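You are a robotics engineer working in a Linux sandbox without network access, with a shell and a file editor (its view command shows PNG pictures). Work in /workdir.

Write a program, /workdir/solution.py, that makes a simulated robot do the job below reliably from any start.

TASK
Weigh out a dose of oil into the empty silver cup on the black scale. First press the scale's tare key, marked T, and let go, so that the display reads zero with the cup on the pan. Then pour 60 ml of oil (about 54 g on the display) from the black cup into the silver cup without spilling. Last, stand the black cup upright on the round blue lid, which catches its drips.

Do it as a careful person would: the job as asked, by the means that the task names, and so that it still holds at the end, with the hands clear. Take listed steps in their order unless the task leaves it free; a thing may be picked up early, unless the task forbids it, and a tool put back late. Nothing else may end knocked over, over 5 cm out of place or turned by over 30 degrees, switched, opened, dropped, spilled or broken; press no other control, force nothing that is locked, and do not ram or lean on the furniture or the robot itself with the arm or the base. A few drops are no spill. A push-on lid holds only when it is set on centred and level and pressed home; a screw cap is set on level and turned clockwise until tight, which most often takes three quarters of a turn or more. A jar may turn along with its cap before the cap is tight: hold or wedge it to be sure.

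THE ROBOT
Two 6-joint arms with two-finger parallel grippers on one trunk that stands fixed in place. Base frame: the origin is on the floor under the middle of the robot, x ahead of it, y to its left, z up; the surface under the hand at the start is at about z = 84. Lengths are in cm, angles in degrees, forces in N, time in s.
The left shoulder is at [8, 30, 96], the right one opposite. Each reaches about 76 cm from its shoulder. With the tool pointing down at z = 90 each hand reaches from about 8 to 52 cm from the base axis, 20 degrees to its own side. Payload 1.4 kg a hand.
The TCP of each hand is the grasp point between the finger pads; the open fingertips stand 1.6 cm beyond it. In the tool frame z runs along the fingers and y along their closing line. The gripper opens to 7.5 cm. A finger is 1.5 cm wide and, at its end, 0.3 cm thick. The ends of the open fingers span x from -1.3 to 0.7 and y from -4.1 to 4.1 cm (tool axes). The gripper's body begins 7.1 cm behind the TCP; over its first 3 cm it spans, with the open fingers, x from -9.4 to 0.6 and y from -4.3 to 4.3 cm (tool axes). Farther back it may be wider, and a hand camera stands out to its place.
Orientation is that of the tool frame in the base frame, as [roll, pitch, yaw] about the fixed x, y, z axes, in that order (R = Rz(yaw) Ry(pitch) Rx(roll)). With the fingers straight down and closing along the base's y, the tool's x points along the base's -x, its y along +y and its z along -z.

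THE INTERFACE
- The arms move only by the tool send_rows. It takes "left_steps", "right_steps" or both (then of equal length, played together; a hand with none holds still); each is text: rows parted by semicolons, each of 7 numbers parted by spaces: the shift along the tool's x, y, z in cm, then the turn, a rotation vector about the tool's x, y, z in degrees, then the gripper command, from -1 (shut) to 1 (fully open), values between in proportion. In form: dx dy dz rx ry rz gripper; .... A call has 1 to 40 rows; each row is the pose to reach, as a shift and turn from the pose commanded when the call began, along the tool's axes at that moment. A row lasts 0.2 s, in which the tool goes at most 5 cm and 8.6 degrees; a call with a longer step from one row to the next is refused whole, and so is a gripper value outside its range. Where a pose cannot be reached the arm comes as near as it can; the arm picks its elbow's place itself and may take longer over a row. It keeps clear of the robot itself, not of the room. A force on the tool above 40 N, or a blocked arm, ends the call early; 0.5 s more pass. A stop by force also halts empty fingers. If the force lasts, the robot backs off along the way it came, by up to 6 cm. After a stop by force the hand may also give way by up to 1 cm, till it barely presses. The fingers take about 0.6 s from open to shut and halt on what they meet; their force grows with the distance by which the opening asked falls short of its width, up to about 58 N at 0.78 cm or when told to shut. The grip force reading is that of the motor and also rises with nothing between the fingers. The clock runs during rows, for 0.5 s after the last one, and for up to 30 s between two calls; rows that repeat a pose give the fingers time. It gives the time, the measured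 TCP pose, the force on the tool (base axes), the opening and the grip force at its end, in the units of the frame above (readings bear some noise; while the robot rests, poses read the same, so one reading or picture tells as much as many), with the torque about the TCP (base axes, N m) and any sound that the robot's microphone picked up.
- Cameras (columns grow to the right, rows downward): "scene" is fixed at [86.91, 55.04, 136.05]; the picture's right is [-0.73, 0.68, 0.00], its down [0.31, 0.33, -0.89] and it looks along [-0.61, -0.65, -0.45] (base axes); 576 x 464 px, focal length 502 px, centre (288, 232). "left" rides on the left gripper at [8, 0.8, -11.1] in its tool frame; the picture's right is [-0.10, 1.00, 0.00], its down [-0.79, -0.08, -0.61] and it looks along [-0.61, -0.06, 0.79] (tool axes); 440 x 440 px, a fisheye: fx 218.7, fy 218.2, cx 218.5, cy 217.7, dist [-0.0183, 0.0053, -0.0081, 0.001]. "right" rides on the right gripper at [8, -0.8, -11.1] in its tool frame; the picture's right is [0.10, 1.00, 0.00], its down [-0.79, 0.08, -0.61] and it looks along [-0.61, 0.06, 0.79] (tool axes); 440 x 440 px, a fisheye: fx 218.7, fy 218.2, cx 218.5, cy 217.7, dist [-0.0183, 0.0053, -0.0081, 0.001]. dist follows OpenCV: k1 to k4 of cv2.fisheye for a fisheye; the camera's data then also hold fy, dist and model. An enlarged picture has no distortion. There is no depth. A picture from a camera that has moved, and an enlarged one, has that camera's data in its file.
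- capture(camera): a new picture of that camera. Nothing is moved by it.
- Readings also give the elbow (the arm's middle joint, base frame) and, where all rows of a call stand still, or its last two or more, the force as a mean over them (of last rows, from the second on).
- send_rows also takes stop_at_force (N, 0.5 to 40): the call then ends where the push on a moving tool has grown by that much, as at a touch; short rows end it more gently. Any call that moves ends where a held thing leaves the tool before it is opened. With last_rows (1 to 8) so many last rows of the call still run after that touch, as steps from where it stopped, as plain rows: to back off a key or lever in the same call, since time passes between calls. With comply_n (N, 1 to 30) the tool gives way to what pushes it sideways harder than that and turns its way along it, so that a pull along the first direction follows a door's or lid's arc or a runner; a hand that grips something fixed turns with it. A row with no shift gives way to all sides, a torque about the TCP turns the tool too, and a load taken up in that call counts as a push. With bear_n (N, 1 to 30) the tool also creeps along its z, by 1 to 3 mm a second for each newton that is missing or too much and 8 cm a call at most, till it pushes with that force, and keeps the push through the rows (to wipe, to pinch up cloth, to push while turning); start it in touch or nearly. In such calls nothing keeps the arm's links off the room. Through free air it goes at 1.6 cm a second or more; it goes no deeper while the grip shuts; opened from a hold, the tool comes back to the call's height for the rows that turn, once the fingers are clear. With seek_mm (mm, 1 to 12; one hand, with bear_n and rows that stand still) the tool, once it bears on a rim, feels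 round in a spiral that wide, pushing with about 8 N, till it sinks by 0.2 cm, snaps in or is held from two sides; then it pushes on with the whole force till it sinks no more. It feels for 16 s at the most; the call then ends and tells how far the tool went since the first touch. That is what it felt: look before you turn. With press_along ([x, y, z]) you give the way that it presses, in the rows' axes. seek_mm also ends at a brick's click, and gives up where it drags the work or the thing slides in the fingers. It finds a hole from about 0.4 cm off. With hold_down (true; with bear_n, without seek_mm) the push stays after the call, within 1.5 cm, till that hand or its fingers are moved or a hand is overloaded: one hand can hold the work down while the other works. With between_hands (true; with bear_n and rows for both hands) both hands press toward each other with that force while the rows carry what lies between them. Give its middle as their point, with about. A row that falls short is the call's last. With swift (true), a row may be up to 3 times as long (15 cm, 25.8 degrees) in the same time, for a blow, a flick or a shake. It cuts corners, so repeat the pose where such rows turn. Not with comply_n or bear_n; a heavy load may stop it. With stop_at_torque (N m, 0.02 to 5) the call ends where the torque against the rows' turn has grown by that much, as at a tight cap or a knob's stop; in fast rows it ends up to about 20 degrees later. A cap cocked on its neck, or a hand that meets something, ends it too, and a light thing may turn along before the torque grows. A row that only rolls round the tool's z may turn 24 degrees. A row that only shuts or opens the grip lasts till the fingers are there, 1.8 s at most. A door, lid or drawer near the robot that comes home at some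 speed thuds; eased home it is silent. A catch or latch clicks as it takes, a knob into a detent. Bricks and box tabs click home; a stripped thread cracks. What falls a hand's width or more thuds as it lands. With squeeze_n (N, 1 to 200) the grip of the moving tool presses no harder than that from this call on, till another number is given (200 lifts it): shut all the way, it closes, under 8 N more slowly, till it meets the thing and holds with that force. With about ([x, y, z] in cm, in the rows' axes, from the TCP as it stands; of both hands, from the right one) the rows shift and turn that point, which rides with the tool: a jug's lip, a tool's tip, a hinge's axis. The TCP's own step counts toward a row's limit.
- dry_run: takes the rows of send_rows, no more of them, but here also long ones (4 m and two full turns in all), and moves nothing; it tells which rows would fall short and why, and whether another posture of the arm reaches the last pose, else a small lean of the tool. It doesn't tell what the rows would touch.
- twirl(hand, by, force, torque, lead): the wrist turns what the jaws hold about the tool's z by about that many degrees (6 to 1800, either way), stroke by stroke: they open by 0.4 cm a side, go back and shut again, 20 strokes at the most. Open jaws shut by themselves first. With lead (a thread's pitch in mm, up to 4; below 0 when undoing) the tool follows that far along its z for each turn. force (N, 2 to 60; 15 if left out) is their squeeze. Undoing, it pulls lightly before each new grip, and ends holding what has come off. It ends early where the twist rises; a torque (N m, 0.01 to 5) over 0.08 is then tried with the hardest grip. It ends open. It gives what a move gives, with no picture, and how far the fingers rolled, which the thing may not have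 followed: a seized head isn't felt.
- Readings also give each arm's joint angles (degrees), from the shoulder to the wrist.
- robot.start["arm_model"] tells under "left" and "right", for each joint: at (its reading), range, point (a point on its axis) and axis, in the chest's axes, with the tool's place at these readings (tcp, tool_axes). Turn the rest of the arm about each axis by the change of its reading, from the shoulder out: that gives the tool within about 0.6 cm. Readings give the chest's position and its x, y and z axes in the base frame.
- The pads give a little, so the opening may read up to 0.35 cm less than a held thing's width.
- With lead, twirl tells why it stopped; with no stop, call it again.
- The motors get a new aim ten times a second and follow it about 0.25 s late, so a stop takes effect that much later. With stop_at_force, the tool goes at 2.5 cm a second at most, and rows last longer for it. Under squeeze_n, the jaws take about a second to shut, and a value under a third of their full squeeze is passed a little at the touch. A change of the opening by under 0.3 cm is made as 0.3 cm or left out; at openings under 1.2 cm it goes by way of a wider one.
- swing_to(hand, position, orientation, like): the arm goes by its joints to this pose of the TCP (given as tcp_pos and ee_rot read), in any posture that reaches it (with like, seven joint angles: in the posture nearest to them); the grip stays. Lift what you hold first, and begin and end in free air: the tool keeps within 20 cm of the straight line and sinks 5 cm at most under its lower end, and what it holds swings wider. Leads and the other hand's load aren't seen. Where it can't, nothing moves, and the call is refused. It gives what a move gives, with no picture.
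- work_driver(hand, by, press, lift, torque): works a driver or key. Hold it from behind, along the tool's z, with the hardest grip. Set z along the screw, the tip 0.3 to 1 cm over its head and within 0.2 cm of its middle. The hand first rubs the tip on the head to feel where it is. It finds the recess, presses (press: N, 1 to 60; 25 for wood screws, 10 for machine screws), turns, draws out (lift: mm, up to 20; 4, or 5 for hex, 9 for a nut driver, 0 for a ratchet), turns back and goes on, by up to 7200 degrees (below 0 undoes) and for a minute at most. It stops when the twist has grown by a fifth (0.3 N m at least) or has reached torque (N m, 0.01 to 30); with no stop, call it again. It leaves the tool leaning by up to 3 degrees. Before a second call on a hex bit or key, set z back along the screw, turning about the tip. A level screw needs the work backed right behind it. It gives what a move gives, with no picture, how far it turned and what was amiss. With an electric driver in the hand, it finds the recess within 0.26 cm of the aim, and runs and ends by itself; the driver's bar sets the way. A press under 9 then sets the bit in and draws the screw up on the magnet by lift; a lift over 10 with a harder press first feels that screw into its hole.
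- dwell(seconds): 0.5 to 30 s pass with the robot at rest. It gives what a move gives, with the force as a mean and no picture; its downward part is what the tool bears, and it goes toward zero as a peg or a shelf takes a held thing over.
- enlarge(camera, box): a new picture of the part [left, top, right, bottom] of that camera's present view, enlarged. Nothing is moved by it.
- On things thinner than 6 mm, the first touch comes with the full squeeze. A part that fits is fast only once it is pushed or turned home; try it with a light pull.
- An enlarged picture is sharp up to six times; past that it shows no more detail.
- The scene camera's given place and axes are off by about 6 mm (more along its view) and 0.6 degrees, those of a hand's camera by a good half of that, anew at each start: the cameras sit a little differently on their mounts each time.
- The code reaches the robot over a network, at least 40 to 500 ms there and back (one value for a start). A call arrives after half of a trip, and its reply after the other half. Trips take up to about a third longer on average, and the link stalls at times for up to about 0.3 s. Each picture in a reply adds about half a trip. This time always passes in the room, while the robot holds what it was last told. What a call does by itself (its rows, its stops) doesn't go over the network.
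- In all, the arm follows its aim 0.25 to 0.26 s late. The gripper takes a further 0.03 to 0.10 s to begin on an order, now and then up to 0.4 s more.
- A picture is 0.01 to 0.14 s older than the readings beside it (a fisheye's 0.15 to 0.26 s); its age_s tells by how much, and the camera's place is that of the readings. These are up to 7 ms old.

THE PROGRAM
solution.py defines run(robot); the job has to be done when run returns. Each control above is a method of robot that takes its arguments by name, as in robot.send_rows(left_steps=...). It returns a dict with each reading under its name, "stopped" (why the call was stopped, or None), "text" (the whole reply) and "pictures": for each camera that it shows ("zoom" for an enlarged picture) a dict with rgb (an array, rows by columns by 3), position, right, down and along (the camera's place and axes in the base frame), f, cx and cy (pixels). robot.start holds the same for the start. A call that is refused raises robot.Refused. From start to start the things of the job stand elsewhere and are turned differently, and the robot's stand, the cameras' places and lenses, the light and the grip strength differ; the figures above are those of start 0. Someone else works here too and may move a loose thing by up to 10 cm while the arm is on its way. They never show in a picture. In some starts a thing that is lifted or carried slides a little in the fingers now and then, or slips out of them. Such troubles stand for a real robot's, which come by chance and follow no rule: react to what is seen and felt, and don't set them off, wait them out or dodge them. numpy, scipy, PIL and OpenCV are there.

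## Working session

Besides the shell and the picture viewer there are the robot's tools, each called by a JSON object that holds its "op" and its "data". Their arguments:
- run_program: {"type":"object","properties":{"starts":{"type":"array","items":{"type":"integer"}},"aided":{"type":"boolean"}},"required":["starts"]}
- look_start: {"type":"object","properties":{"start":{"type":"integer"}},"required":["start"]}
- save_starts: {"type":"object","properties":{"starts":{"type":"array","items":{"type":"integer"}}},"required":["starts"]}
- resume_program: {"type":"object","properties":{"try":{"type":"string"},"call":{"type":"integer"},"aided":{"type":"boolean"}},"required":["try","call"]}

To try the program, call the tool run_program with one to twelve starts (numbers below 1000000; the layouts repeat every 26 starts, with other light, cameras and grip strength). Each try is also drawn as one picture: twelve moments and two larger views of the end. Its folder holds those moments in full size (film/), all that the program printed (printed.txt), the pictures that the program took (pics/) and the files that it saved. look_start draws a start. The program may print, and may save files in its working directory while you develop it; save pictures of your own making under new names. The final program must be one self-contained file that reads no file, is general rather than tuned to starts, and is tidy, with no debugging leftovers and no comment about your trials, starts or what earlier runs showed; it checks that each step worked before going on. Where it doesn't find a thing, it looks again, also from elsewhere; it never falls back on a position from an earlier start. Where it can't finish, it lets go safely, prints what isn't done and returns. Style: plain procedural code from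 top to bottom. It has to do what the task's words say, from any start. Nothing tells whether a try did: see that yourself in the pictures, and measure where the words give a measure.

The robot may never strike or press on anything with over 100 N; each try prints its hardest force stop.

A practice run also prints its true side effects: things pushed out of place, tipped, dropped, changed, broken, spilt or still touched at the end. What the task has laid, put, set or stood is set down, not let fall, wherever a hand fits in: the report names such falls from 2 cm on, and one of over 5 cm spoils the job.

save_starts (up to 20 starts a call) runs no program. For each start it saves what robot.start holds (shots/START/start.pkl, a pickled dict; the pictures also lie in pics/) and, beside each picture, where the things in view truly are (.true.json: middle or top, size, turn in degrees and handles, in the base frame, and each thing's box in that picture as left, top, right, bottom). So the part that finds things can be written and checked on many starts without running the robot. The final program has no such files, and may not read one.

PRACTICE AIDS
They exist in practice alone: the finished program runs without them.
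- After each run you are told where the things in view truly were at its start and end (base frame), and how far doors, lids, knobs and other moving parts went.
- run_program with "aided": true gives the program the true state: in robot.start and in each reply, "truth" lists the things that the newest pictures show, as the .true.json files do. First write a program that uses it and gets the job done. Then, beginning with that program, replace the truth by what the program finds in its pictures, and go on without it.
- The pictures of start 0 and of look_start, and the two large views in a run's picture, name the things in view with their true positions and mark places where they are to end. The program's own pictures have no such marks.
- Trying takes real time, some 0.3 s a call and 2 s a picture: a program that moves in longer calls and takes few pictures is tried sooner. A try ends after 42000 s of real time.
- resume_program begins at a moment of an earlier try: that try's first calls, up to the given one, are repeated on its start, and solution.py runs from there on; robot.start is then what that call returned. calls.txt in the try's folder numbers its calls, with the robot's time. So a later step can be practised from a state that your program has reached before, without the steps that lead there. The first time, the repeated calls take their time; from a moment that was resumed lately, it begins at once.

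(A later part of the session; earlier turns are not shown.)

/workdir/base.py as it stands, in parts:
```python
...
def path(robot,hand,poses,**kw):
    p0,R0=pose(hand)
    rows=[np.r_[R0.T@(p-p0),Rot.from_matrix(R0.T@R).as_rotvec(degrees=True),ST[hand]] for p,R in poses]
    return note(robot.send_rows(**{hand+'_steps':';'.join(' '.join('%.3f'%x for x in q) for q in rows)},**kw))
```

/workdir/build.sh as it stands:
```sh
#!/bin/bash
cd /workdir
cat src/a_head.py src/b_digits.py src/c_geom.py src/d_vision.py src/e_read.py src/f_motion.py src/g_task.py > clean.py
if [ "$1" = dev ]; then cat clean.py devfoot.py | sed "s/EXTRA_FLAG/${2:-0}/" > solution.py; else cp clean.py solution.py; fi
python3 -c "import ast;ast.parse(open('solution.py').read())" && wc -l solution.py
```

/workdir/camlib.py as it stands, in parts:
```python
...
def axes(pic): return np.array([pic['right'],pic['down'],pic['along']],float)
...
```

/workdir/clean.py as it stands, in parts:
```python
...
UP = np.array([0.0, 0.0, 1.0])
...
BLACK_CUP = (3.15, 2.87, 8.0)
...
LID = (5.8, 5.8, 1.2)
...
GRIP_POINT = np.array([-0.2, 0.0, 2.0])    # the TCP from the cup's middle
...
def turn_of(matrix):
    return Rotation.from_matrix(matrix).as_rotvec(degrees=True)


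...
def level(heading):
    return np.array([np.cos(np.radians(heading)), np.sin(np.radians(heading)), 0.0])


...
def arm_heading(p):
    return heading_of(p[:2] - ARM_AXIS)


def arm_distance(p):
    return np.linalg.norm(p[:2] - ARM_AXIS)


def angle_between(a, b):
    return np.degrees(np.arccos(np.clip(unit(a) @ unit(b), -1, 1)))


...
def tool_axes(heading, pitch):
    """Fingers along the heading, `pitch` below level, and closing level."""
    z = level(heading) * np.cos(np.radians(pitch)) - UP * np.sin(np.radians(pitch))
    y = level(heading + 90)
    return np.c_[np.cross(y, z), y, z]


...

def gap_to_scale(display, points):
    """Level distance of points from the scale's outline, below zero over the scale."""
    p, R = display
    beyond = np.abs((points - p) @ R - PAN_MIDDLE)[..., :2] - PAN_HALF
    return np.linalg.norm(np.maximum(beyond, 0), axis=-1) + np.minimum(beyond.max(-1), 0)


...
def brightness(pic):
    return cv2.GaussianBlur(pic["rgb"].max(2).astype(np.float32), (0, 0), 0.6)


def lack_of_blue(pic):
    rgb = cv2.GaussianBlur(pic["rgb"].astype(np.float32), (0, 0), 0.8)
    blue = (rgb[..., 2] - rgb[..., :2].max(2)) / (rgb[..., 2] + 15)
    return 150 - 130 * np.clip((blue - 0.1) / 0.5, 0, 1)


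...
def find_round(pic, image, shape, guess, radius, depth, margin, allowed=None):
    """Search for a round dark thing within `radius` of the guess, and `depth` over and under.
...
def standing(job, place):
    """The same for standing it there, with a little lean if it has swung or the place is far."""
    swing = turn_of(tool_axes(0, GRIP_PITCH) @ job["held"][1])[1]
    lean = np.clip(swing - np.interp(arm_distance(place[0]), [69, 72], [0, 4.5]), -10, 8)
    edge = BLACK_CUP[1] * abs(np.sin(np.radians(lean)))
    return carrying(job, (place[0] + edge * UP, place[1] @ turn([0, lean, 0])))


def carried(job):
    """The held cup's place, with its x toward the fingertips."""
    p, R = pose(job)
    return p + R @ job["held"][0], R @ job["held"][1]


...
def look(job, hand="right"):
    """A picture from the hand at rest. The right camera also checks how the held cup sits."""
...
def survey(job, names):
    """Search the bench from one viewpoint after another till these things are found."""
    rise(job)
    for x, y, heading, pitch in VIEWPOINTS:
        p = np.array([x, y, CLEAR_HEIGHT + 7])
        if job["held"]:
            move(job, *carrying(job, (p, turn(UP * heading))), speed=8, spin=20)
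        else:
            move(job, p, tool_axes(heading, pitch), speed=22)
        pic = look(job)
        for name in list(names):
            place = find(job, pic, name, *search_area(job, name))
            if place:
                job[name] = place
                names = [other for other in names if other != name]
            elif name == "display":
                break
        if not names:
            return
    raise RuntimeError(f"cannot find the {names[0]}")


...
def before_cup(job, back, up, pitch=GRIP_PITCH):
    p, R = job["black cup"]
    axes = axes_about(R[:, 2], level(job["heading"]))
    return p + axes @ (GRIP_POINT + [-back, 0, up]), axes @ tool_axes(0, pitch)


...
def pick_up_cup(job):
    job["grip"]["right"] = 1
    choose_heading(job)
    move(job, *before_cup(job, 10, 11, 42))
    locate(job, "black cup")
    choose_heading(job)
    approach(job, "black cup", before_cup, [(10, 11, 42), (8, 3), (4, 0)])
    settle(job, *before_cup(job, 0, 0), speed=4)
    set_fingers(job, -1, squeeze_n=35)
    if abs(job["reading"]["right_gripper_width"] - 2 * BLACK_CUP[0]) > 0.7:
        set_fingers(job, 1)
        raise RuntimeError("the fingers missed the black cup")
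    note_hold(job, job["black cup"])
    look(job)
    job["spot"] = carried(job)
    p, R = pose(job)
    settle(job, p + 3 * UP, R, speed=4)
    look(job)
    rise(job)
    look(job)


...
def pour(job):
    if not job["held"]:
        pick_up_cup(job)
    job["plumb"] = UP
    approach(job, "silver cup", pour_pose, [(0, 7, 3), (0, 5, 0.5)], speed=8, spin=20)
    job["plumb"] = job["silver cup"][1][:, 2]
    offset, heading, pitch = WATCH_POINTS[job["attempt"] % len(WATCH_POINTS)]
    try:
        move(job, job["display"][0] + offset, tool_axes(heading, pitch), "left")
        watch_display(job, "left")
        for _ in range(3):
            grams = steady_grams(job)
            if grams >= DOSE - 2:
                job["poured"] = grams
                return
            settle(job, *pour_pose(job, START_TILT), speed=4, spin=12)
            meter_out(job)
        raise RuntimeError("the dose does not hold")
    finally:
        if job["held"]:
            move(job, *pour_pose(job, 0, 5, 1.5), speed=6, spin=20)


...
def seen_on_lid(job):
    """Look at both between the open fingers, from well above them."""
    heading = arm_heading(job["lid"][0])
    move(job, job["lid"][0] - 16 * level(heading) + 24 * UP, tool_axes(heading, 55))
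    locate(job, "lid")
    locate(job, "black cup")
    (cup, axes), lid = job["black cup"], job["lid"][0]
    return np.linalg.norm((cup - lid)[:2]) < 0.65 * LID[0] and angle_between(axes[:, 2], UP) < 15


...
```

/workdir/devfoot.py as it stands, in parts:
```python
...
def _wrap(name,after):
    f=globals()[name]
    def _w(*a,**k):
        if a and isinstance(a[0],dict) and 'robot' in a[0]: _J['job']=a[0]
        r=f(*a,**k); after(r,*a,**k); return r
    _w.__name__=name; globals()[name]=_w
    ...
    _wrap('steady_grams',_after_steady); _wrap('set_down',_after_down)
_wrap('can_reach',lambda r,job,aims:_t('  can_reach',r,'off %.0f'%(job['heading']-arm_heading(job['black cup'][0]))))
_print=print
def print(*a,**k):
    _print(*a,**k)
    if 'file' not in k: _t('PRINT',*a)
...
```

View /workdir/v/a.png

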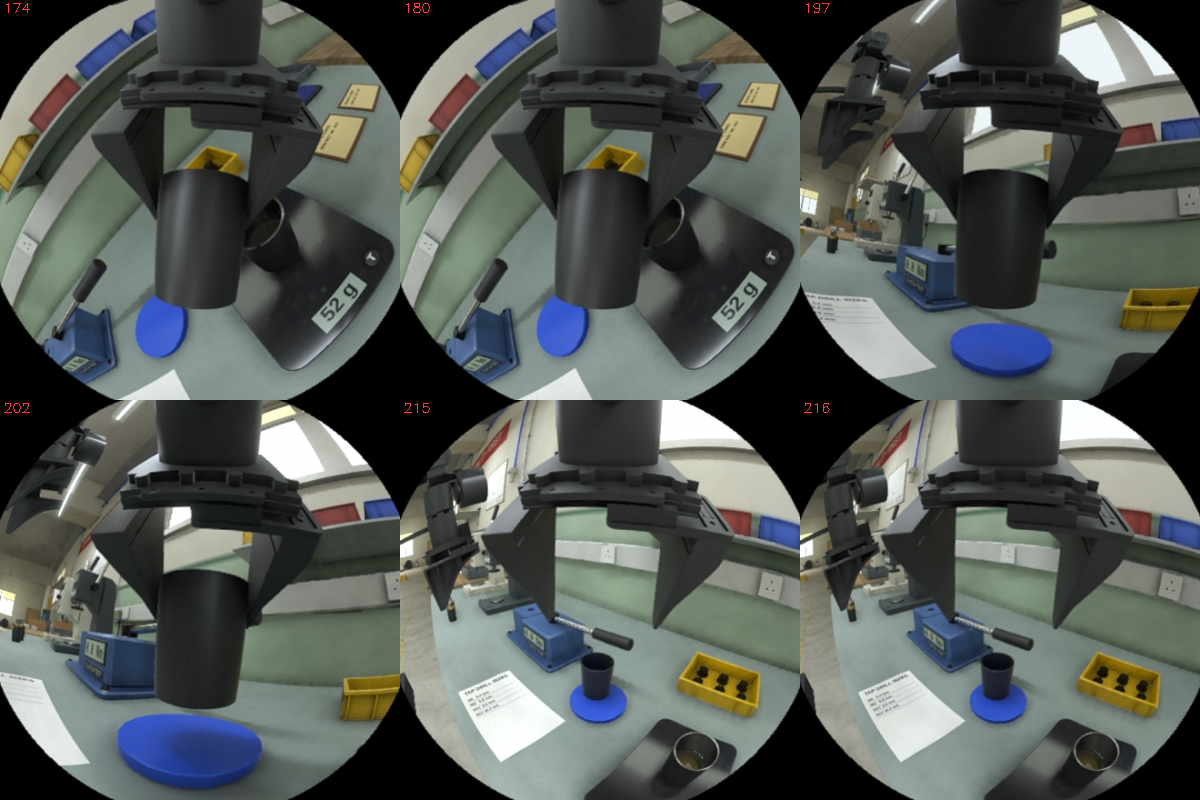

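View /workdir/v/b.png

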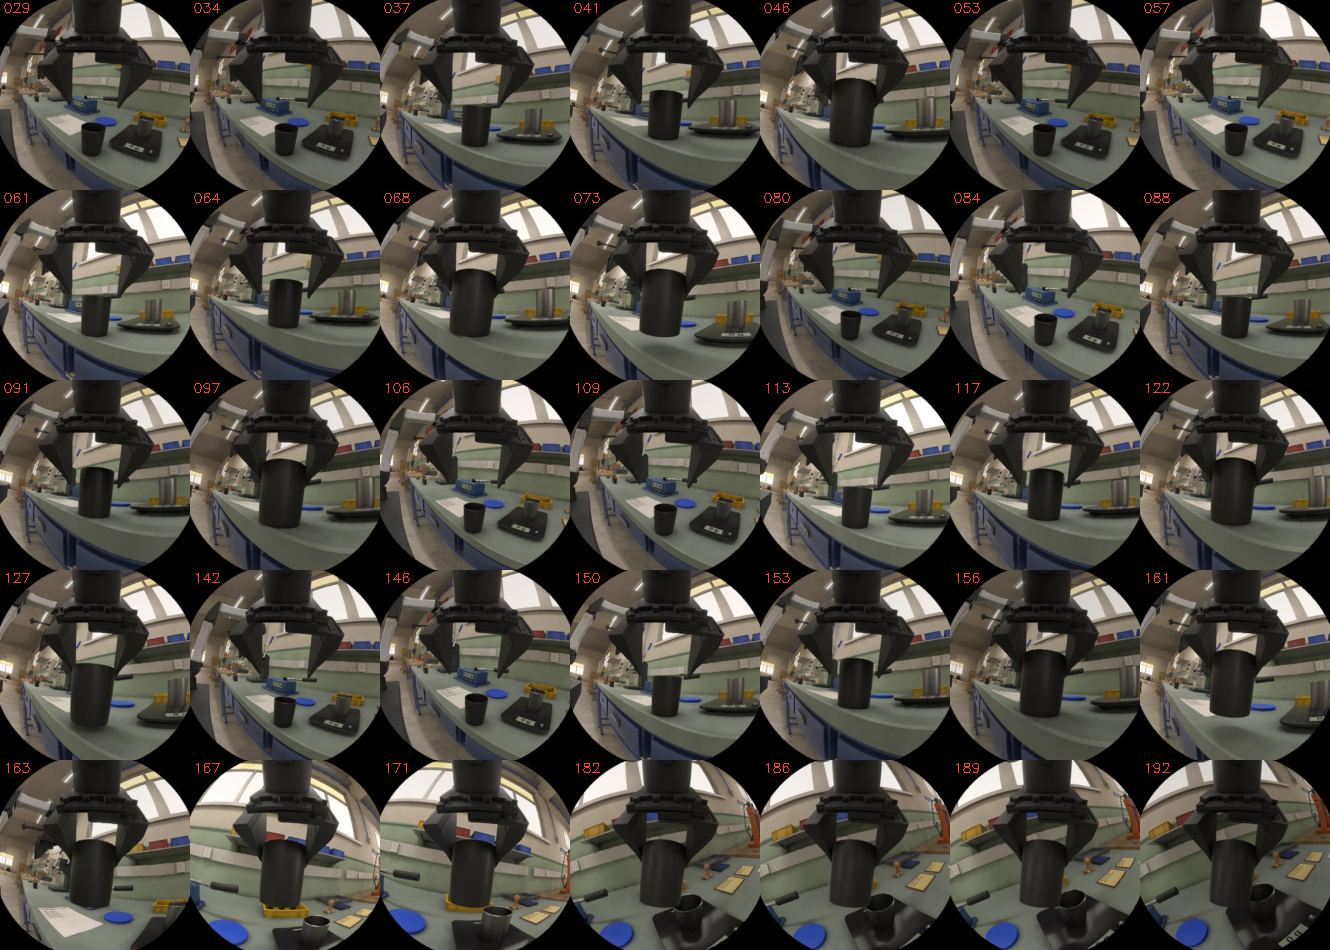

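```bash
cd /workdir; cat runs/020_start589264/pics/202_right.json; echo; cat > t14.py <<'E'
import sys,glob,json,os,re,numpy as np,cv2
exec(open('clean.py').read())
def load(f):
    j=json.load(open(f[:-4]+'.json')); p={k:(np.array(v) if isinstance(v,list) else v) for k,v in j.items()}
    p['rgb']=np.ascontiguousarray(cv2.imread(f)[...,::-1]); return p
for d in sorted(glob.glob('runs/020*')):
    fs=sorted(glob.glob(d+'/pics/*right.png'),key=lambda f:int(os.path.basename(f).split('_')[0]))
    P=load(fs[-1]); lid,s=find_round(P,lack_of_blue(P),LID,np.array([60,9,84.6]),14,3.0,0.7)
    u=level(arm_heading(lid[0])); B=np.c_[u,np.cross(UP,u),UP]
    cup,s2=find_round(P,brightness(P),BLACK_CUP,lid[0]+4.6*UP,4,3.0,0.5)
    out=d[4+9:]+' final off '+str(np.round((cup[0]-lid[0])@B,1))
    for f in fs[-4:-2]:
        Q=load(f); l,s=find_round(Q,lack_of_blue(Q),LID,lid[0],4,3.0,0.7)
        up=9 if f==fs[-4] else 3.5; back=9 if f==fs[-4] else 2.5
        c,s2=find_round(Q,brightness(Q),BLACK_CUP,l[0]+(4.6+up)*UP-back*u,4,3.0,0.5)
        out+=' | lid %s %.2f lean %s cup-lid %s lean %s'%(np.round((l[0]-lid[0])@B,1),s,np.round(turn_of(l[1])@B)[:2],np.round((c[0]-l[0])@B-4.6*UP,1),np.round(turn_of(c[1])@B)[:2])
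    print(out)
E
python3 t14.py
```

```text
{"position": [43.41, -1.13, 93.37], "right": [-0.6423, 0.7566, -0.1227], "down": [-0.2968, -0.0979, 0.9499], "along": [0.7067, 0.6465, 0.2874], "f": 218.7, "cx": 218.5, "cy": 217.7, "fy": 218.2, "dist": [-0.0183, 0.0053, -0.0081, 0.001], "model": "fisheye", "age_s": 0.16}
t218675 final off [0.4 0.1 4.7] | lid [-0.4 -0.8  0.4] 1.00 lean [-1. -2.] cup-lid [-9.1  1.1  9.3] lean [-1. -4.] | lid [-0.8 -0.9  0.3] 1.00 lean [-0. -3.] cup-lid [-2.4  0.1  3.6] lean [-1. -5.]
t25759 final off [-0.4  0.2  4.9] | lid [-1.6  1.5  0.2] 1.00 lean [ 3. -5.] cup-lid [-7.8 -3.4  9.1] lean [-1. -4.] | lid [-2.3  2.1 -0.2] 1.00 lean [ 3. -5.] cup-lid [-2.4 -0.9  3.6] lean [ 3. -7.]
t306509 final off [ 0.3 -0.3  4.8] | lid [-1.7  0.9 -0. ] 1.00 lean [ 1. -4.] cup-lid [-7.8 -1.8  8.7] lean [-2. -3.] | lid [-2.3  1.6 -0.1] 1.00 lean [ 2. -5.] cup-lid [-2.4 -1.   3.5] lean [ 2. -6.]
t452624 final off [-0.2  0.1  4.9] | lid [-0.3  0.3  0.4] 1.00 lean [ 3. -0.] cup-lid [-7.9 -1.7  9.7] lean [1. 1.] | lid [-0.5  0.4  0.4] 1.00 lean [ 4. -0.] cup-lid [-2.1 -0.5  3.7] lean [ 3. -2.]
t531739 final off [-0.  -0.3  4.8] | lid [1.9 0.6 0.2] 0.99 lean [2. 6.] cup-lid [-9.7 -1.1  9.5] lean [0. 5.] | lid [2.4 0.9 1. ] 0.97 lean [3. 6.] cup-lid [-1.9 -0.6  3.1] lean [2. 3.]
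t556540 final off [ 1.  -0.1  4.7] | lid [-0.7 -0.2  0.8] 1.00 lean [-2. -2.] cup-lid [-8.6  1.2  9. ] lean [-1. -3.] | lid [-1.  -0.   0.7] 0.99 lean [-2. -2.] cup-lid [-2.4  0.2  3.7] lean [-1. -4.]
t589264 final off [2.3 0.8 4.6] | lid [-0.5 -0.2  0.3] 1.00 lean [-2. -3.] cup-lid [-8.5  1.   7.6] lean [-1. -4.] | lid [-0.9 -0.2  0. ] 1.00 lean [-2. -3.] cup-lid [-2.3  0.1  4. ] lean [-1. -5.]
t631389 final off [ 0.8 -0.   4.5] | lid [-1.4 -0.  -0.8] 1.00 lean [ 1. -4.] cup-lid [-7.6 -0.8  8.2] lean [-0. -5.] | lid [-1.9  0.3 -1.2] 0.93 lean [ 1. -4.] cup-lid [-2.1 -0.5  4.3] lean [ 1. -5.]
t633003 final off [ 0.8 -0.1  4.4] | lid [-0.7  0.3  0.3] 1.00 lean [-2. -2.] cup-lid [-8.9  0.9  8.5] lean [-3.  1.] | lid [-1.   0.7  0.3] 1.00 lean [-2. -2.] cup-lid [-2.4 -0.1  2.9] lean [-2. -4.]
t678519 final off [-0.7 -0.3  4.7] | lid [ 1.3 -0.2  0.5] 1.00 lean [-0.  4.] cup-lid [-10.    0.6   8.5] lean [-1.  4.] | lid [ 1.8 -0.   1.1] 1.00 lean [-0.  4.] cup-lid [-2.4  0.   3.4] lean [-0. -0.]
t717000 final off [ 0.9 -0.6  4.8] | lid [-0.3 -0.5  0.6] 1.00 lean [-1. -1.] cup-lid [-8.7  1.3  9. ] lean [-0. -2.] | lid [-0.6 -0.6  0.6] 0.94 lean [-1. -1.] cup-lid [-2.6  0.3  3.4] lean [ 0. -3.]
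t717967 final off [ 0.4 -0.1  4.6] | lid [-1.1 -0.4  0.4] 1.00 lean [-1. -3.] cup-lid [-8.1  0.9  8.9] lean [-2. -1.] | lid [-1.7 -0.4  0.3] 1.00 lean [-1. -3.] cup-lid [-2.3  0.2  3.6] lean [-1. -3.]
```

```bash
cd /workdir; cp solution.py passed_020.py; ./build.sh dev 0
```

```text
927 solution.py
```

{"op": "run_program", "data": {"starts": [589264], "aided": true}}

```text
start 589264: the program ran to its end; ended at 240 s after 178 calls; force stops 0; side effects: none; picture: runs/021_start589264/film.png
truly, at the start (base frame, cm): kitchen scale tare button middle [39.4, -17.5, 85.9], slid to -0.0 (shut 0.0, open 0.2); drip cup middle [41.8, 2.6, 88.0], turned -139.0 degrees; oil cup middle [49.8, -12.0, 89.3], turned 0.0 degrees; grease tub lid middle [55.0, 9.0, 84.6], turned 0.0 degrees; drill chart middle [39.0, 20.0, 84.0], its own corners [[32.2, 9.1, 84.0], [46.9, 9.9, 84.0], [45.8, 30.9, 84.0], [31.1, 30.1, 84.0]], 100% lying open; route card pasted on hardboard middle [55.0, -36.0, 84.2], turned -86.0 degrees; counting scale middle [48.0, -12.0, 84.9], turned -90.0 degrees; clutch tester lever middle [61.0, 18.6, 95.4], turned to -0.0 degrees (shut 0.0, open 70.0); route card pasted on hardboard middle [55.0, -52.0, 84.2], turned -86.0 degrees; rubber stamp middle [70.0, -36.0, 87.9], turned -90.0 degrees; test report middle [39.5, -63.0, 84.0], its own corners [[31.7, -73.2, 84.0], [46.5, -73.8, 84.0], [47.3, -52.8, 84.0], [32.5, -52.2, 84.0]], 100% lying open; flange nut middle [73.2, -18.0, 85.2], turned -79.0 degrees; ink pad middle [72.0, -50.0, 84.7], turned -90.0 degrees; flange nut middle [73.2, -12.0, 85.2], turned -87.0 degrees; nut tray middle [76.0, -12.0, 86.0], turned -90.0 degrees; flange nut middle [78.8, -18.0, 85.2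], turned -78.0 degrees
truly, at the end (base frame, cm): kitchen scale tare button middle [39.4, -17.5, 85.9], slid to -0.0 (shut 0.0, open 0.2); drip cup middle [55.7, 9.2, 89.2], turned -145.0 degrees; oil cup middle [49.8, -12.0, 89.3], turned 0.0 degrees; grease tub lid middle [55.0, 9.0, 84.6], turned 0.0 degrees; drill chart middle [39.0, 20.0, 84.0], its own corners [[32.2, 9.1, 84.0], [46.9, 9.9, 84.0], [45.8, 30.9, 84.0], [31.1, 30.1, 84.0]], 100% lying open; counting scale middle [48.0, -12.0, 84.9], turned -90.0 degrees; clutch tester lever middle [61.0, 18.6, 95.4], turned to -0.0 degrees (shut 0.0, open 70.0); flange nut middle [73.2, -6.0, 85.2], turned -70.0 degrees; flange nut middle [73.2, -12.0, 85.2], turned -87.0 degrees; flange nut middle [73.2, -18.0, 85.2], turned -79.0 degrees; nut tray middle [76.0, -12.0, 86.0], turned -90.0 degrees; flange nut middle [78.8, -6.0, 85.2], turned -110.0 degrees
truly, parts that move: kitchen scale tare button slides from 0 (shut) to 2 (open) mm: -0 at the start, -0 to 0.6 on the way, -0 at the end; clutch tester lever turns from 0 (shut) to 70 (open) degrees: -0 at the start, -0 to -0 on the way, -0 at the end; inspection bench middle drawer slides from 0 (shut) to 380 (open) mm: 0 at the start, 0 to 0 on the way, 0 at the end; inspection bench right drawer slides from 0 (shut) to 380 (open) mm: 0 at the start, 0 to 0 on the way, 0 at the end
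Done: the display read 55 g.
```

```bash
cd /workdir; cp passed_020.py solution.py; tail -30 runs/021_start589264/trace.txt | cut -c1-200
```

```text
 197.3 move r 47.4 -8.9 104.7 | err 0.00 0.08 -0.93 | 0.6 1.9 -0.3 | sag -0.2 -0.3 -1.8 | F 2 1 -2 | w 6.15 meter_out<pour
 197.3   GRAMS 55 pic 78 0.96 0.78 0.94 0.78 tilt 26.5
 199.6   GRAMS 55 pic 79 0.96 0.78 0.94 0.77 tilt 26.5
 203.4 move r 45.0 -5.0 104.7 | err 0.23 0.16 0.58 | 0.2 -0.9 0.8 | sag -0.0 -0.2 -1.3 | F 1 0 -2 | w 6.15 pour
 208.7 move l 34.0 30.0 106.0 | err -0.07 -0.33 -0.01 | -0.6 -0.3 -0.7 | sag 0.0 -0.3 -0.4 | F -3 0 -3 | w 6.15 park_left
 213.7 move r 48.3 5.0 101.1 | err -0.42 -0.26 -0.24 | -0.4 0.4 -0.7 | sag -0.5 -0.4 -1.5 | F -3 -1 -2 | w 6.15 settle<approach<stand_on_lid
 215.0 move r 48.3 5.0 101.1 | err -0.08 -0.17 -0.36 | -0.2 0.5 0.1 | sag -0.5 -0.6 -1.8 | F -4 -2 -2 | w 6.15 settle<approach<stand_on_lid
 216.3 move r 48.3 5.0 101.1 | err 0.12 0.01 0.16 | 0.1 -0.2 0.1 | sag -0.4 -0.6 -1.7 | F -4 -2 -2 | w 6.15 settle<approach<stand_on_lid
 216.3   pic 80 right look<locate<approach
 216.3   follow 0.7 seen 0.77 d 0.02 -0.04 -0.02 | -0.0 -1.8 -0.1
 216.3   find lid r 4 seen 1.00 55.9 9.5 86.4 | d -0.1 -1.2 1.0 | lean 0.3 -3.3 -0.1
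 219.3 move r 53.0 7.8 96.6 | err -0.21 0.04 -0.06 | -0.2 0.2 0.1 | sag -0.6 -0.5 -1.7 | F -4 -3 -0 | w 6.15 settle<approach<stand_on_lid
 219.3   pic 81 right look<locate<approach
 219.3   follow 0.7 seen 0.75 d 0.00 -0.06 -0.02 | 0.2 -0.6 -0.2
 219.3   find lid r 4 seen 1.00 55.6 9.3 86.2 | d -0.3 -0.2 -0.2 | lean 0.3 -3.2 0.0
 222.2 move r 54.1 8.5 94.0 | err -0.10 -0.04 0.03 | -0.1 -0.2 0.0 | sag -0.7 -0.6 -1.7 | F -4 -2 -1 | w 6.15 settle<set_down<stand_on_lid
 223.5 send 54.16 8.57 93.95 | sag -0.5 -0.5 -1.3 | -1.6 2.3 -0.4 | F -2 -2 -0 | w 6.15 ([86.0, 94.5], 5) set_down<stand_on_lid
 224.7 send 54.25 8.64 93.65 | sag -0.4 -0.4 -1.1 | -1.6 2.3 -0.3 | F -2 -1 1 | w 6.15 ([85.6, 94.2], 5) set_down<stand_on_lid
 226.0 send 54.36 8.69 93.42 | sag -0.3 -0.4 -0.8 | -1.3 1.9 -0.4 | F 1 1 1 | w 6.15 ([85.4, 94.0], 5) set_down<stand_on_lid
 227.2 send 54.42 8.73 93.15 | sag -0.3 -0.3 -0.6 | -1.1 1.7 -0.3 | F 0 1 0 | w 6.15 ([85.1, 93.8], 5) set_down<stand_on_lid
 228.5 send 54.52 8.85 93.14 | sag -0.2 -0.2 -0.1 | -0.6 1.1 -0.3 | F -1 1 2 | w 6.15 ([85.1, 93.9], 6) set_down<stand_on_lid
 229.8 send 54.63 8.92 93.16 | sag -0.1 -0.1 0.4 | -0.1 0.4 -0.4 | F -0 1 3 | w 6.15 ([85.1, 93.9], 7) set_down<stand_on_lid
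 232.1 send 54.62 8.93 93.16 | sag -0.1 -0.1 0.4 | -0.1 0.5 -0.3 | F -2 -2 2 | w 7.5 ([85.2, 93.2], 0) set_fingers<set_down<stand_on_lid
 235.4 move r 54.6 8.9 104.0 | err 0.22 0.12 -2.33 | -1.0 1.2 -0.0 | sag 0.2 -0.0 -1.9 | F -0 -0 -3 | w 7.5 rise<set_down<stand_on_lid
 238.2 move r 43.0 -0.7 110.2 | err 0.01 0.08 1.87 | 1.1 -1.8 0.2 | sag 0.2 0.1 -0.1 | F -4 -2 -4 | w 7.5 seen_on_lid<stand_on_lid
 238.2   pic 82 right look<locate<seen_on_lid
 238.2   find lid r 4 seen 0.82 56.1 9.9 86.1 | d 0.5 0.6 -0.1 | lean -0.8 -0.3 0.0
 238.2   pic 83 right look<locate<seen_on_lid
 238.2   find cup r 4 seen 1.00 56.9 10.2 90.5 | d 1.6 1.1 -0.5 | lean 0.3 -1.2 0.3
 238.2 PRINT Done: the display read 55 g.
```

```bash
cd /workdir; python3 - <<'E'
def sub(f,a,b):
    s=open(f).read(); assert s.count(a)==1,(f,a); open(f,'w').write(s.replace(a,b))
sub('src/g_task.py','''    """Look at both between the open fingers, from well above them."""
''','''    """Whether the cup is upright with its whole foot on the lid, seen between the open fingers."""
''')
sub('src/g_task.py','''    return np.linalg.norm((cup - lid)[:2]) < 0.65 * LID[0] and angle_between(axes[:, 2], UP) < 15
''','''    overhang = np.linalg.norm((cup - lid)[:2]) + BLACK_CUP[1] - LID[0]
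    return overhang < 0 and angle_between(axes[:, 2], UP) < 15
''')
sub('devfoot.py',"_wrap('can_reach'","""if _EXTRA==3:
    _ol=over_lid; _DONE=[]
    def over_lid(job,back,up):
        if up==0 and not _DONE:
            _DONE.append(1); far=arm_distance(job['lid'][0])>68
            print('FAULT misplace',far)
            if not far: return _ol(job,-1.8,0)
            p,R=_ol(job,1,0); return p+3.5*level(arm_heading(p)+90),R
        return _ol(job,back,up)
_wrap('can_reach'""")
E
./build.sh dev 3; awk 'length>100{print FILENAME": "FNR": "length}' clean.py
```

```text
937 solution.py
```

{"op": "run_program", "data": {"starts": [21,16], "aided": true}}

```text
start 21: the program ran to its end; ended at 307 s after 269 calls; force stops 0; side effects: none; picture: runs/022_start21/film.png
truly, at the start (base frame, cm): kitchen scale tare button middle [49.4, -12.5, 85.9], slid to -0.0 (shut 0.0, open 0.2); drip cup middle [45.1, 8.6, 88.0], turned -168.0 degrees; oil cup middle [59.8, -7.0, 89.3], turned 0.0 degrees; grease tub lid middle [65.0, 14.0, 84.6], turned 0.0 degrees; drill chart middle [49.0, 25.0, 84.0], its own corners [[42.2, 14.1, 84.0], [56.9, 14.9, 84.0], [55.8, 35.9, 84.0], [41.1, 35.1, 84.0]], 100% lying open; route card pasted on hardboard middle [65.0, -31.0, 84.2], turned -86.0 degrees; inspection bench middle drawer middle [55.0, 35.0, 68.2], slid to 0.0 (shut 0.0, open 38.0); counting scale middle [58.0, -7.0, 84.9], turned -90.0 degrees; test report middle [49.5, -58.0, 84.0], its own corners [[41.7, -68.2, 84.0], [56.5, -68.8, 84.0], [57.3, -47.8, 84.0], [42.5, -47.2, 84.0]], 100% lying open; route card pasted on hardboard middle [65.0, -47.0, 84.2], turned -86.0 degrees; inspection bench right drawer middle [55.0, -12.0, 68.2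], slid to 0.0 (shut 0.0, open 38.0); clutch tester lever middle [71.0, 23.6, 95.4], turned to -0.0 degrees (shut 0.0, open 70.0); rubber stamp middle [80.0, -31.0, 87.9], turned -90.0 degrees; ink pad middle [82.0, -45.0, 84.7], turned -90.0 degrees
truly, at the end (base frame, cm): kitchen scale tare button middle [49.4, -12.5, 85.9], slid to -0.0 (shut 0.0, open 0.2); drip cup middle [65.7, 14.3, 89.2], turned -172.0 degrees; oil cup middle [59.8, -7.0, 89.3], turned 0.0 degrees; grease tub lid middle [65.0, 14.0, 84.6], turned 0.0 degrees; drill chart middle [49.0, 25.0, 84.0], its own corners [[42.2, 14.1, 84.0], [56.9, 14.9, 84.0], [55.8, 35.9, 84.0], [41.1, 35.1, 84.0]], 100% lying open; counting scale middle [58.0, -7.0, 84.9], turned -90.0 degrees; clutch tester lever middle [71.0, 23.6, 95.4], turned to -0.0 degrees (shut 0.0, open 70.0); inspection bench middle drawer middle [55.0, 35.0, 68.2], slid to 0.0 (shut 0.0, open 38.0)
truly, parts that move: kitchen scale tare button slides from 0 (shut) to 2 (open) mm: -0 at the start, -0 to 0.5 on the way, -0 at the end; inspection bench middle drawer slides from 0 (shut) to 380 (open) mm: 0 at the start, 0 to 0 on the way, 0 at the end; inspection bench right drawer slides from 0 (shut) to 380 (open) mm: 0 at the start, 0 to 0 on the way, 0 at the end; clutch tester lever turns from 0 (shut) to 70 (open) degrees: -0 at the start, -0 to -0 on the way, -0 at the end
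FAULT misplace True
stand_on_lid: the black cup does not stand on the lid
stand_on_lid: the black cup has slid too far in the fingers
Done: the display read 54 g.

start 16: the program ran to its end; ended at 254 s after 235 calls; force stops 0; side effects: none; picture: runs/022_start16/film.png
truly, at the start (base frame, cm): kitchen scale tare button middle [44.4, -17.5, 85.9], slid to -0.0 (shut 0.0, open 0.2); drip cup middle [38.2, 2.7, 88.0], turned -136.0 degrees; oil cup middle [54.8, -12.0, 89.3], turned 0.0 degrees; grease tub lid middle [60.0, 9.0, 84.6], turned 0.0 degrees; drill chart middle [44.0, 20.0, 84.0], its own corners [[37.2, 9.1, 84.0], [51.9, 9.9, 84.0], [50.8, 30.9, 84.0], [36.1, 30.1, 84.0]], 100% lying open; route card pasted on hardboard middle [60.0, -36.0, 84.2], turned -86.0 degrees; counting scale middle [53.0, -12.0, 84.9], turned -90.0 degrees; inspection bench middle drawer middle [50.0, 30.0, 68.2], slid to 0.0 (shut 0.0, open 38.0); inspection bench right drawer middle [50.0, -17.0, 68.2], slid to 0.0 (shut 0.0, open 38.0); clutch tester lever middle [66.0, 18.6, 95.4], turned to -0.0 degrees (shut 0.0, open 70.0); route card pasted on hardboard middle [60.0, -52.0, 84.2], turned -86.0 degrees; test report middle [44.5, -63.0, 84.0], its own corners [[36.7, -73.2, 84.0], [51.5, -73.8, 84.0], [52.3, -52.8, 84.0], [37.5, -52.2, 84.0]], 100% lying open; rubber stamp middle [75.0, -36.0, 87.9], turned -90.0 degrees; flange nut middle [78.2, -18.0, 85.2], turned -79.0 degrees; ink pad middle [77.0, -50.0, 84.7], turned -90.0 degrees; flange nut middle [78.2, -12.0, 85.2], turned -87.0 degrees
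truly, at the end (base frame, cm): kitchen scale tare button middle [44.4, -17.5, 85.9], slid to -0.0 (shut 0.0, open 0.2); drip cup middle [59.9, 9.3, 89.2], turned -145.0 degrees; oil cup middle [54.8, -12.0, 89.3], turned 0.0 degrees; grease tub lid middle [60.0, 9.0, 84.6], turned 0.0 degrees; drill chart middle [44.0, 20.0, 84.0], its own corners [[37.2, 9.1, 84.0], [51.9, 9.9, 84.0], [50.8, 30.9, 84.0], [36.1, 30.1, 84.0]], 100% lying open; counting scale middle [53.0, -12.0, 84.9], turned -90.0 degrees; clutch tester lever middle [66.0, 18.6, 95.4], turned to -0.0 degrees (shut 0.0, open 70.0); flange nut middle [78.2, -6.0, 85.2], turned -70.0 degrees; flange nut middle [78.2, -12.0, 85.2], turned -87.0 degrees; flange nut middle [78.2, -18.0, 85.2], turned -79.0 degrees
truly, parts that move: kitchen scale tare button slides from 0 (shut) to 2 (open) mm: -0 at the start, -0 to 0.1 on the way, -0 at the end; inspection bench middle drawer slides from 0 (shut) to 380 (open) mm: 0 at the start, 0 to 0 on the way, 0 at the end; inspection bench right drawer slides from 0 (shut) to 380 (open) mm: 0 at the start, 0 to 0 on the way, 0 at the end; clutch tester lever turns from 0 (shut) to 70 (open) degrees: -0 at the start, -0 to -0 on the way, -0 at the end
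FAULT misplace False
stand_on_lid: the black cup does not stand on the lid
Done: the display read 53 g.
```

```bash
cd /workdir; cp passed_020.py solution.py; for s in 21 16; do sed -n '/FAULT/,$p' runs/022_start$s/trace.txt | grep -v "  pic\|follow" | grep "PRINT\|HOLD\|set_fingers\|TEXT\|STOP\|can_reach\|settle<pick_up" | cut -c1-170; echo; done
```

```text
 176.7 PRINT FAULT misplace True
 187.2 send 61.89 17.76 94.12 | sag -0.1 -0.0 -0.8 | -0.8 0.7 0.1 | F -0 1 -0 | w 7.49 ([85.2, 93.2], 0) set_fingers<set_down<stand_on_lid
 193.7 PRINT stand_on_lid: the black cup does not stand on the lid
 201.6   can_reach False off 0
 201.6   can_reach False off -8
 201.6   can_reach False off 8
 201.6   can_reach False off -16
 201.6   can_reach False off -24
 201.6   can_reach False off 16
 201.6   can_reach False off 24
 201.6   can_reach False off 32
 206.0   can_reach False off 0
 206.0   can_reach False off -8
 206.0   can_reach False off 8
 206.0   can_reach False off -16
 206.0   can_reach False off -24
 206.0   can_reach False off 16
 206.0   can_reach False off 24
 206.0   can_reach False off 32
 216.7 move r 61.2 17.1 93.8 | err 0.04 -0.05 0.01 | -0.0 0.0 0.3 | sag 0.1 -0.2 0.3 | F -10 -9 0 | w 7.49 settle<pick_up_cup<stand_on_lid
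 219.1 send 61.33 17.21 93.71 | sag 0.3 -0.1 0.2 | 0.3 -0.7 -0.1 | F 6 3 2 | w 6.19 ([85.2, 93.2], 0) set_fingers<pick_up_cup<stand_on_lid
 219.1   HOLD -1.54 -0.03 2.05 | -0.0 0.4 0.1
 219.1   HOLD -1.72 0.13 2.09 | 0.0 -0.9 0.5
 219.1 PRINT stand_on_lid: the black cup has slid too far in the fingers
 246.2 send 44.27 8.85 91.96 | sag -0.0 0.1 0.1 | -0.3 0.2 -0.0 | F -2 0 2 | w 7.49 ([84.0, 92.0], 0) set_fingers<set_down<put_cup_back
 257.1   can_reach True off 0
 260.0   can_reach True off 0
 270.4 move r 45.6 10.0 92.3 | err 0.06 -0.08 0.20 | 0.2 -0.2 -0.0 | sag 0.0 -0.2 0.1 | F -3 -3 1 | w 7.49 settle<pick_up_cup<stand_on_lid
 272.9 send 45.71 9.96 92.39 | sag 0.0 -0.2 -0.0 | -0.2 -0.1 0.1 | F -2 -1 2 | w 6.22 ([84.0, 92.0], 0) set_fingers<pick_up_cup<stand_on_lid
 272.9   HOLD -0.18 -0.11 2.14 | 0.0 0.3 -0.3
 272.9   HOLD -0.05 0.11 2.30 | -0.0 -1.1 -0.0
 275.2 move r 45.7 10.0 95.4 | err -0.42 -0.38 -2.70 | -2.4 2.5 0.2 | sag -0.4 -0.6 -2.7 | F 0 -1 -4 | w 6.22 settle<pick_up_cup<stand_on_lid
 277.1 move r 45.7 10.0 95.4 | err 0.08 0.04 -0.09 | -0.4 0.3 -0.3 | sag -0.3 -0.5 -2.8 | F 3 3 -3 | w 6.22 settle<pick_up_cup<stand_on_lid
 299.8 send 64.25 14.71 94.28 | sag 0.0 -0.1 -0.1 | -0.6 -0.0 0.0 | F 2 2 2 | w 7.49 ([85.2, 93.2], 0) set_fingers<set_down<stand_on_lid
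 306.3 PRINT Done: the display read 54 g.

 181.9 PRINT FAULT misplace False
 192.0 send 61.55 11.30 91.49 | sag -0.0 -0.2 0.3 | -0.4 -0.1 -0.2 | F -4 -3 1 | w 7.5 ([85.2, 93.2], 0) set_fingers<set_down<stand_on_lid
 198.2 PRINT stand_on_lid: the black cup does not stand on the lid
 204.8   can_reach True off 0
 207.7   can_reach True off 0
 219.3 move r 61.7 11.5 91.6 | err 0.05 0.05 0.11 | -0.5 0.1 -0.1 | sag 0.1 -0.2 0.4 | F -3 -3 -0 | w 7.5 settle<pick_up_cup<stand_on_lid
 221.6 send 61.80 11.57 91.72 | sag 0.1 -0.2 0.4 | 0.3 -0.4 -0.2 | F -1 -1 1 | w 6.12 ([85.2, 93.3], 0) set_fingers<pick_up_cup<stand_on_lid
 221.6   HOLD -0.11 0.01 2.10 | 0.0 -0.3 0.4
 223.8 move r 61.8 11.6 94.7 | err -0.40 -0.33 -2.70 | -1.8 2.5 -0.0 | sag -0.3 -0.5 -2.3 | F -4 -2 -3 | w 6.12 settle<pick_up_cup<stand_on_lid
 225.6 move r 61.8 11.6 94.7 | err -0.04 -0.11 -1.28 | -0.9 1.2 -0.1 | sag -0.4 -0.6 -3.6 | F 1 0 -3 | w 6.12 settle<pick_up_cup<stand_on_lid
 226.8 move r 61.8 11.6 94.7 | err -0.07 0.03 -0.63 | -0.5 0.6 0.2 | sag -0.4 -0.6 -4.2 | F 5 4 -2 | w 6.12 settle<pick_up_cup<stand_on_lid
 247.5 send 59.73 9.41 91.92 | sag -0.1 0.0 0.4 | 0.1 -0.7 0.3 | F -0 -0 2 | w 7.5 ([85.2, 93.2], 0) set_fingers<set_down<stand_on_lid
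 253.6 PRINT Done: the display read 53 g.
```

```bash
cd /workdir; python3 - <<'E'
def sub(f,a,b):
    s=open(f).read(); assert s.count(a)==1,(f,a); open(f,'w').write(s.replace(a,b))
sub('src/g_task.py','''    look(job)
    job["spot"] = carried(job)
''','''    job["spot"] = carried(job)
    look(job)
''')
sub('src/g_task.py','''    return p + axes @ (GRIP_POINT + [-back, 0, up]), axes @ tool_axes(0, pitch)
''','''    return p + axes @ (GRIP_POINT + [-back, 0, up]), axes @ tool_axes(0, pitch - flatter(p))
''')
sub('src/g_task.py','''    if not job["held"]:
        survey(job, ["lid", "black cup"])
''','''    if not job["held"]:
        job["grip"]["right"] = 1
        survey(job, ["lid", "black cup"])
''')
sub('src/f_motion.py','''swing - np.interp(arm_distance(place[0]), [69, 72], [0, 4.5])''','''swing - flatter(place[0])''')
sub('src/c_geom.py','''def gap_to_scale(''','''def flatter(p):
    """How much flatter than usual the right hand has to lie to have the cup this far out."""
    return np.interp(arm_distance(p), [69, 72], [0, 4.5])


def gap_to_scale(''')
E
./build.sh dev 3; awk 'length>100{print FILENAME": "FNR": "length}' clean.py; diff passed_020.py clean.py
```

```text
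943 solution.py
118a119,123
> def flatter(p):
>     """How much flatter than usual the right hand has to lie to have the cup this far out."""
>     return np.interp(arm_distance(p), [69, 72], [0, 4.5])
> 
> 
442c447
<     lean = np.clip(swing - np.interp(arm_distance(place[0]), [69, 72], [0, 4.5]), -10, 8)
---
>     lean = np.clip(swing - flatter(place[0]), -10, 8)
630c635
<     return p + axes @ (GRIP_POINT + [-back, 0, up]), axes @ tool_axes(0, pitch)
---
>     return p + axes @ (GRIP_POINT + [-back, 0, up]), axes @ tool_axes(0, pitch - flatter(p))
661d665
<     look(job)
662a667
>     look(job)
775c780
<     """Look at both between the open fingers, from well above them."""
---
>     """Whether the cup is upright with its whole foot on the lid, seen between the open fingers."""
781c786,787
<     return np.linalg.norm((cup - lid)[:2]) < 0.65 * LID[0] and angle_between(axes[:, 2], UP) < 15
---
>     overhang = np.linalg.norm((cup - lid)[:2]) + BLACK_CUP[1] - LID[0]
>     return overhang < 0 and angle_between(axes[:, 2], UP) < 15
785a792
>         job["grip"]["right"] = 1
```

{"op": "run_program", "data": {"starts": [21], "aided": true}}

```text
start 21: the program ran to its end; ended at 249 s after 231 calls; force stops 0; side effects: none; picture: runs/023_start21/film.png
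truly, at the start (base frame, cm): kitchen scale tare button middle [49.4, -12.5, 85.9], slid to -0.0 (shut 0.0, open 0.2); drip cup middle [45.1, 8.6, 88.0], turned -168.0 degrees; oil cup middle [59.8, -7.0, 89.3], turned 0.0 degrees; grease tub lid middle [65.0, 14.0, 84.6], turned 0.0 degrees; drill chart middle [49.0, 25.0, 84.0], its own corners [[42.2, 14.1, 84.0], [56.9, 14.9, 84.0], [55.8, 35.9, 84.0], [41.1, 35.1, 84.0]], 100% lying open; route card pasted on hardboard middle [65.0, -31.0, 84.2], turned -86.0 degrees; inspection bench middle drawer middle [55.0, 35.0, 68.2], slid to 0.0 (shut 0.0, open 38.0); counting scale middle [58.0, -7.0, 84.9], turned -90.0 degrees; test report middle [49.5, -58.0, 84.0], its own corners [[41.7, -68.2, 84.0], [56.5, -68.8, 84.0], [57.3, -47.8, 84.0], [42.5, -47.2, 84.0]], 100% lying open; route card pasted on hardboard middle [65.0, -47.0, 84.2], turned -86.0 degrees; inspection bench right drawer middle [55.0, -12.0, 68.2], slid to 0.0 (shut 0.0, open 38.0); clutch tester lever middle [71.0, 23.6, 95.4], turned to -0.0 degrees (shut 0.0, open 70.0); rubber stamp middle [80.0, -31.0, 87.9], turned -90.0 degrees; ink pad middle [82.0, -45.0, 84.7], turned -90.0 degrees
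truly, at the end (base frame, cm): kitchen scale tare button middle [49.4, -12.5, 85.9], slid to -0.0 (shut 0.0, open 0.2); drip cup middle [65.3, 14.0, 89.2], turned -180.0 degrees; oil cup middle [59.8, -7.0, 89.3], turned 0.0 degrees; grease tub lid middle [65.2, 14.0, 84.6], turned 0.0 degrees; drill chart middle [49.0, 25.0, 84.0], its own corners [[42.2, 14.1, 84.0], [56.9, 14.9, 84.0], [55.8, 35.9, 84.0], [41.1, 35.1, 84.0]], 100% lying open; counting scale middle [58.0, -7.0, 84.9], turned -90.0 degrees; clutch tester lever middle [71.0, 23.6, 95.4], turned to -0.0 degrees (shut 0.0, open 70.0); inspection bench middle drawer middle [55.0, 35.0, 68.2], slid to 0.0 (shut 0.0, open 38.0); route card pasted on hardboard middle [65.0, -31.0, 84.2], turned -86.0 degrees; inspection bench right drawer middle [55.0, -12.0, 68.2], slid to 0.0 (shut 0.0, open 38.0)
truly, parts that move: kitchen scale tare button slides from 0 (shut) to 2 (open) mm: -0 at the start, -0 to -0 on the way, -0 at the end; inspection bench middle drawer slides from 0 (shut) to 380 (open) mm: 0 at the start, 0 to 0 on the way, 0 at the end; inspection bench right drawer slides from 0 (shut) to 380 (open) mm: 0 at the start, 0 to 0 on the way, 0 at the end; clutch tester lever turns from 0 (shut) to 70 (open) degrees: -0 at the start, -0 to -0 on the way, -0 at the end
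FAULT misplace True
stand_on_lid: the black cup does not stand on the lid
Done: the display read 53 g.
```

```bash
cd /workdir; ./build.sh; sed -n '/FAULT/,$p' runs/023_start21/trace.txt | grep -v "  pic\|follow" | grep "PRINT\|HOLD\|set_fingers\|TEXT\|STOP\|can_reach True\|settle<pick_up\|rise" | cut -c1-170
```

```text
834 solution.py
 169.4 PRINT FAULT misplace True
 179.9 send 61.77 18.03 94.39 | sag 0.1 -0.0 0.1 | -0.3 0.0 -0.1 | F 0 0 1 | w 7.49 ([85.2, 93.2], 0) set_fingers<set_down<stand_on_lid
 182.8 move r 60.5 16.9 104.0 | err 0.17 0.09 -1.53 | -0.4 0.4 0.0 | sag 0.3 0.1 -1.4 | F -2 -1 -1 | w 7.49 rise<set_down<stand_on_lid
 186.4 PRINT stand_on_lid: the black cup does not stand on the lid
 212.3 move r 62.1 17.7 93.9 | err 0.23 -0.14 0.26 | 0.4 -0.6 -0.2 | sag 0.2 -0.0 0.4 | F -7 -8 -0 | w 7.49 settle<pick_up_cup<stand_on_lid
 213.3 move r 62.1 17.7 93.9 | err 0.11 -0.05 0.04 | -0.1 -0.0 -0.2 | sag 0.3 -0.1 0.4 | F -8 -7 -1 | w 7.49 settle<pick_up_cup<stand_on_lid
 215.6 send 62.20 17.83 93.93 | sag 0.3 0.0 0.4 | 0.3 -0.6 -0.1 | F 2 2 1 | w 6.29 ([85.2, 93.2], 0) set_fingers<pick_up_cup<stand_on_lid
 215.6   HOLD -0.94 0.02 2.11 | -0.0 4.5 0.1
 215.6   HOLD -1.11 0.11 2.22 | -0.0 3.2 0.4
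 217.9 move r 61.6 17.3 96.9 | err -0.02 -0.05 -2.75 | -1.4 1.7 0.0 | sag 0.3 -0.0 -2.3 | F 0 0 -3 | w 6.29 settle<pick_up_cup<stand_on_lid
 219.8 move r 61.6 17.3 96.9 | err -0.22 -0.23 -1.25 | -1.6 1.8 0.1 | sag 0.1 -0.2 -3.6 | F -1 -2 -3 | w 6.29 settle<pick_up_cup<stand_on_lid
 221.0 move r 61.6 17.3 96.9 | err -0.07 -0.02 -0.30 | -0.4 0.5 -0.1 | sag 0.0 -0.3 -3.9 | F -2 -2 -4 | w 6.29 settle<pick_up_cup<stand_on_lid
 223.8 move r 59.7 15.8 104.0 | err 0.34 0.26 0.84 | 0.7 -0.8 0.1 | sag 0.3 -0.0 -3.0 | F -1 -2 -4 | w 6.29 rise<pick_up_cup<stand_on_lid
 242.1 send 63.90 14.02 93.90 | sag -0.1 0.1 -0.1 | -0.7 0.3 -0.2 | F -0 -1 1 | w 7.49 ([85.2, 93.2], 0) set_fingers<set_down<stand_on_lid
 244.9 move r 63.2 13.5 104.0 | err 0.28 0.12 -0.99 | -0.0 0.1 -0.0 | sag 0.2 0.2 -1.1 | F -3 -2 -2 | w 7.49 rise<set_down<stand_on_lid
 248.6 PRINT Done: the display read 53 g.
```

```bash
cd /workdir; cmp solution.py clean.py && echo "clean build in place"; grep -c "development\|FAULT\|truth\|open(" solution.py; wc -l solution.py
```

```text
clean build in place
0
834 solution.py
```

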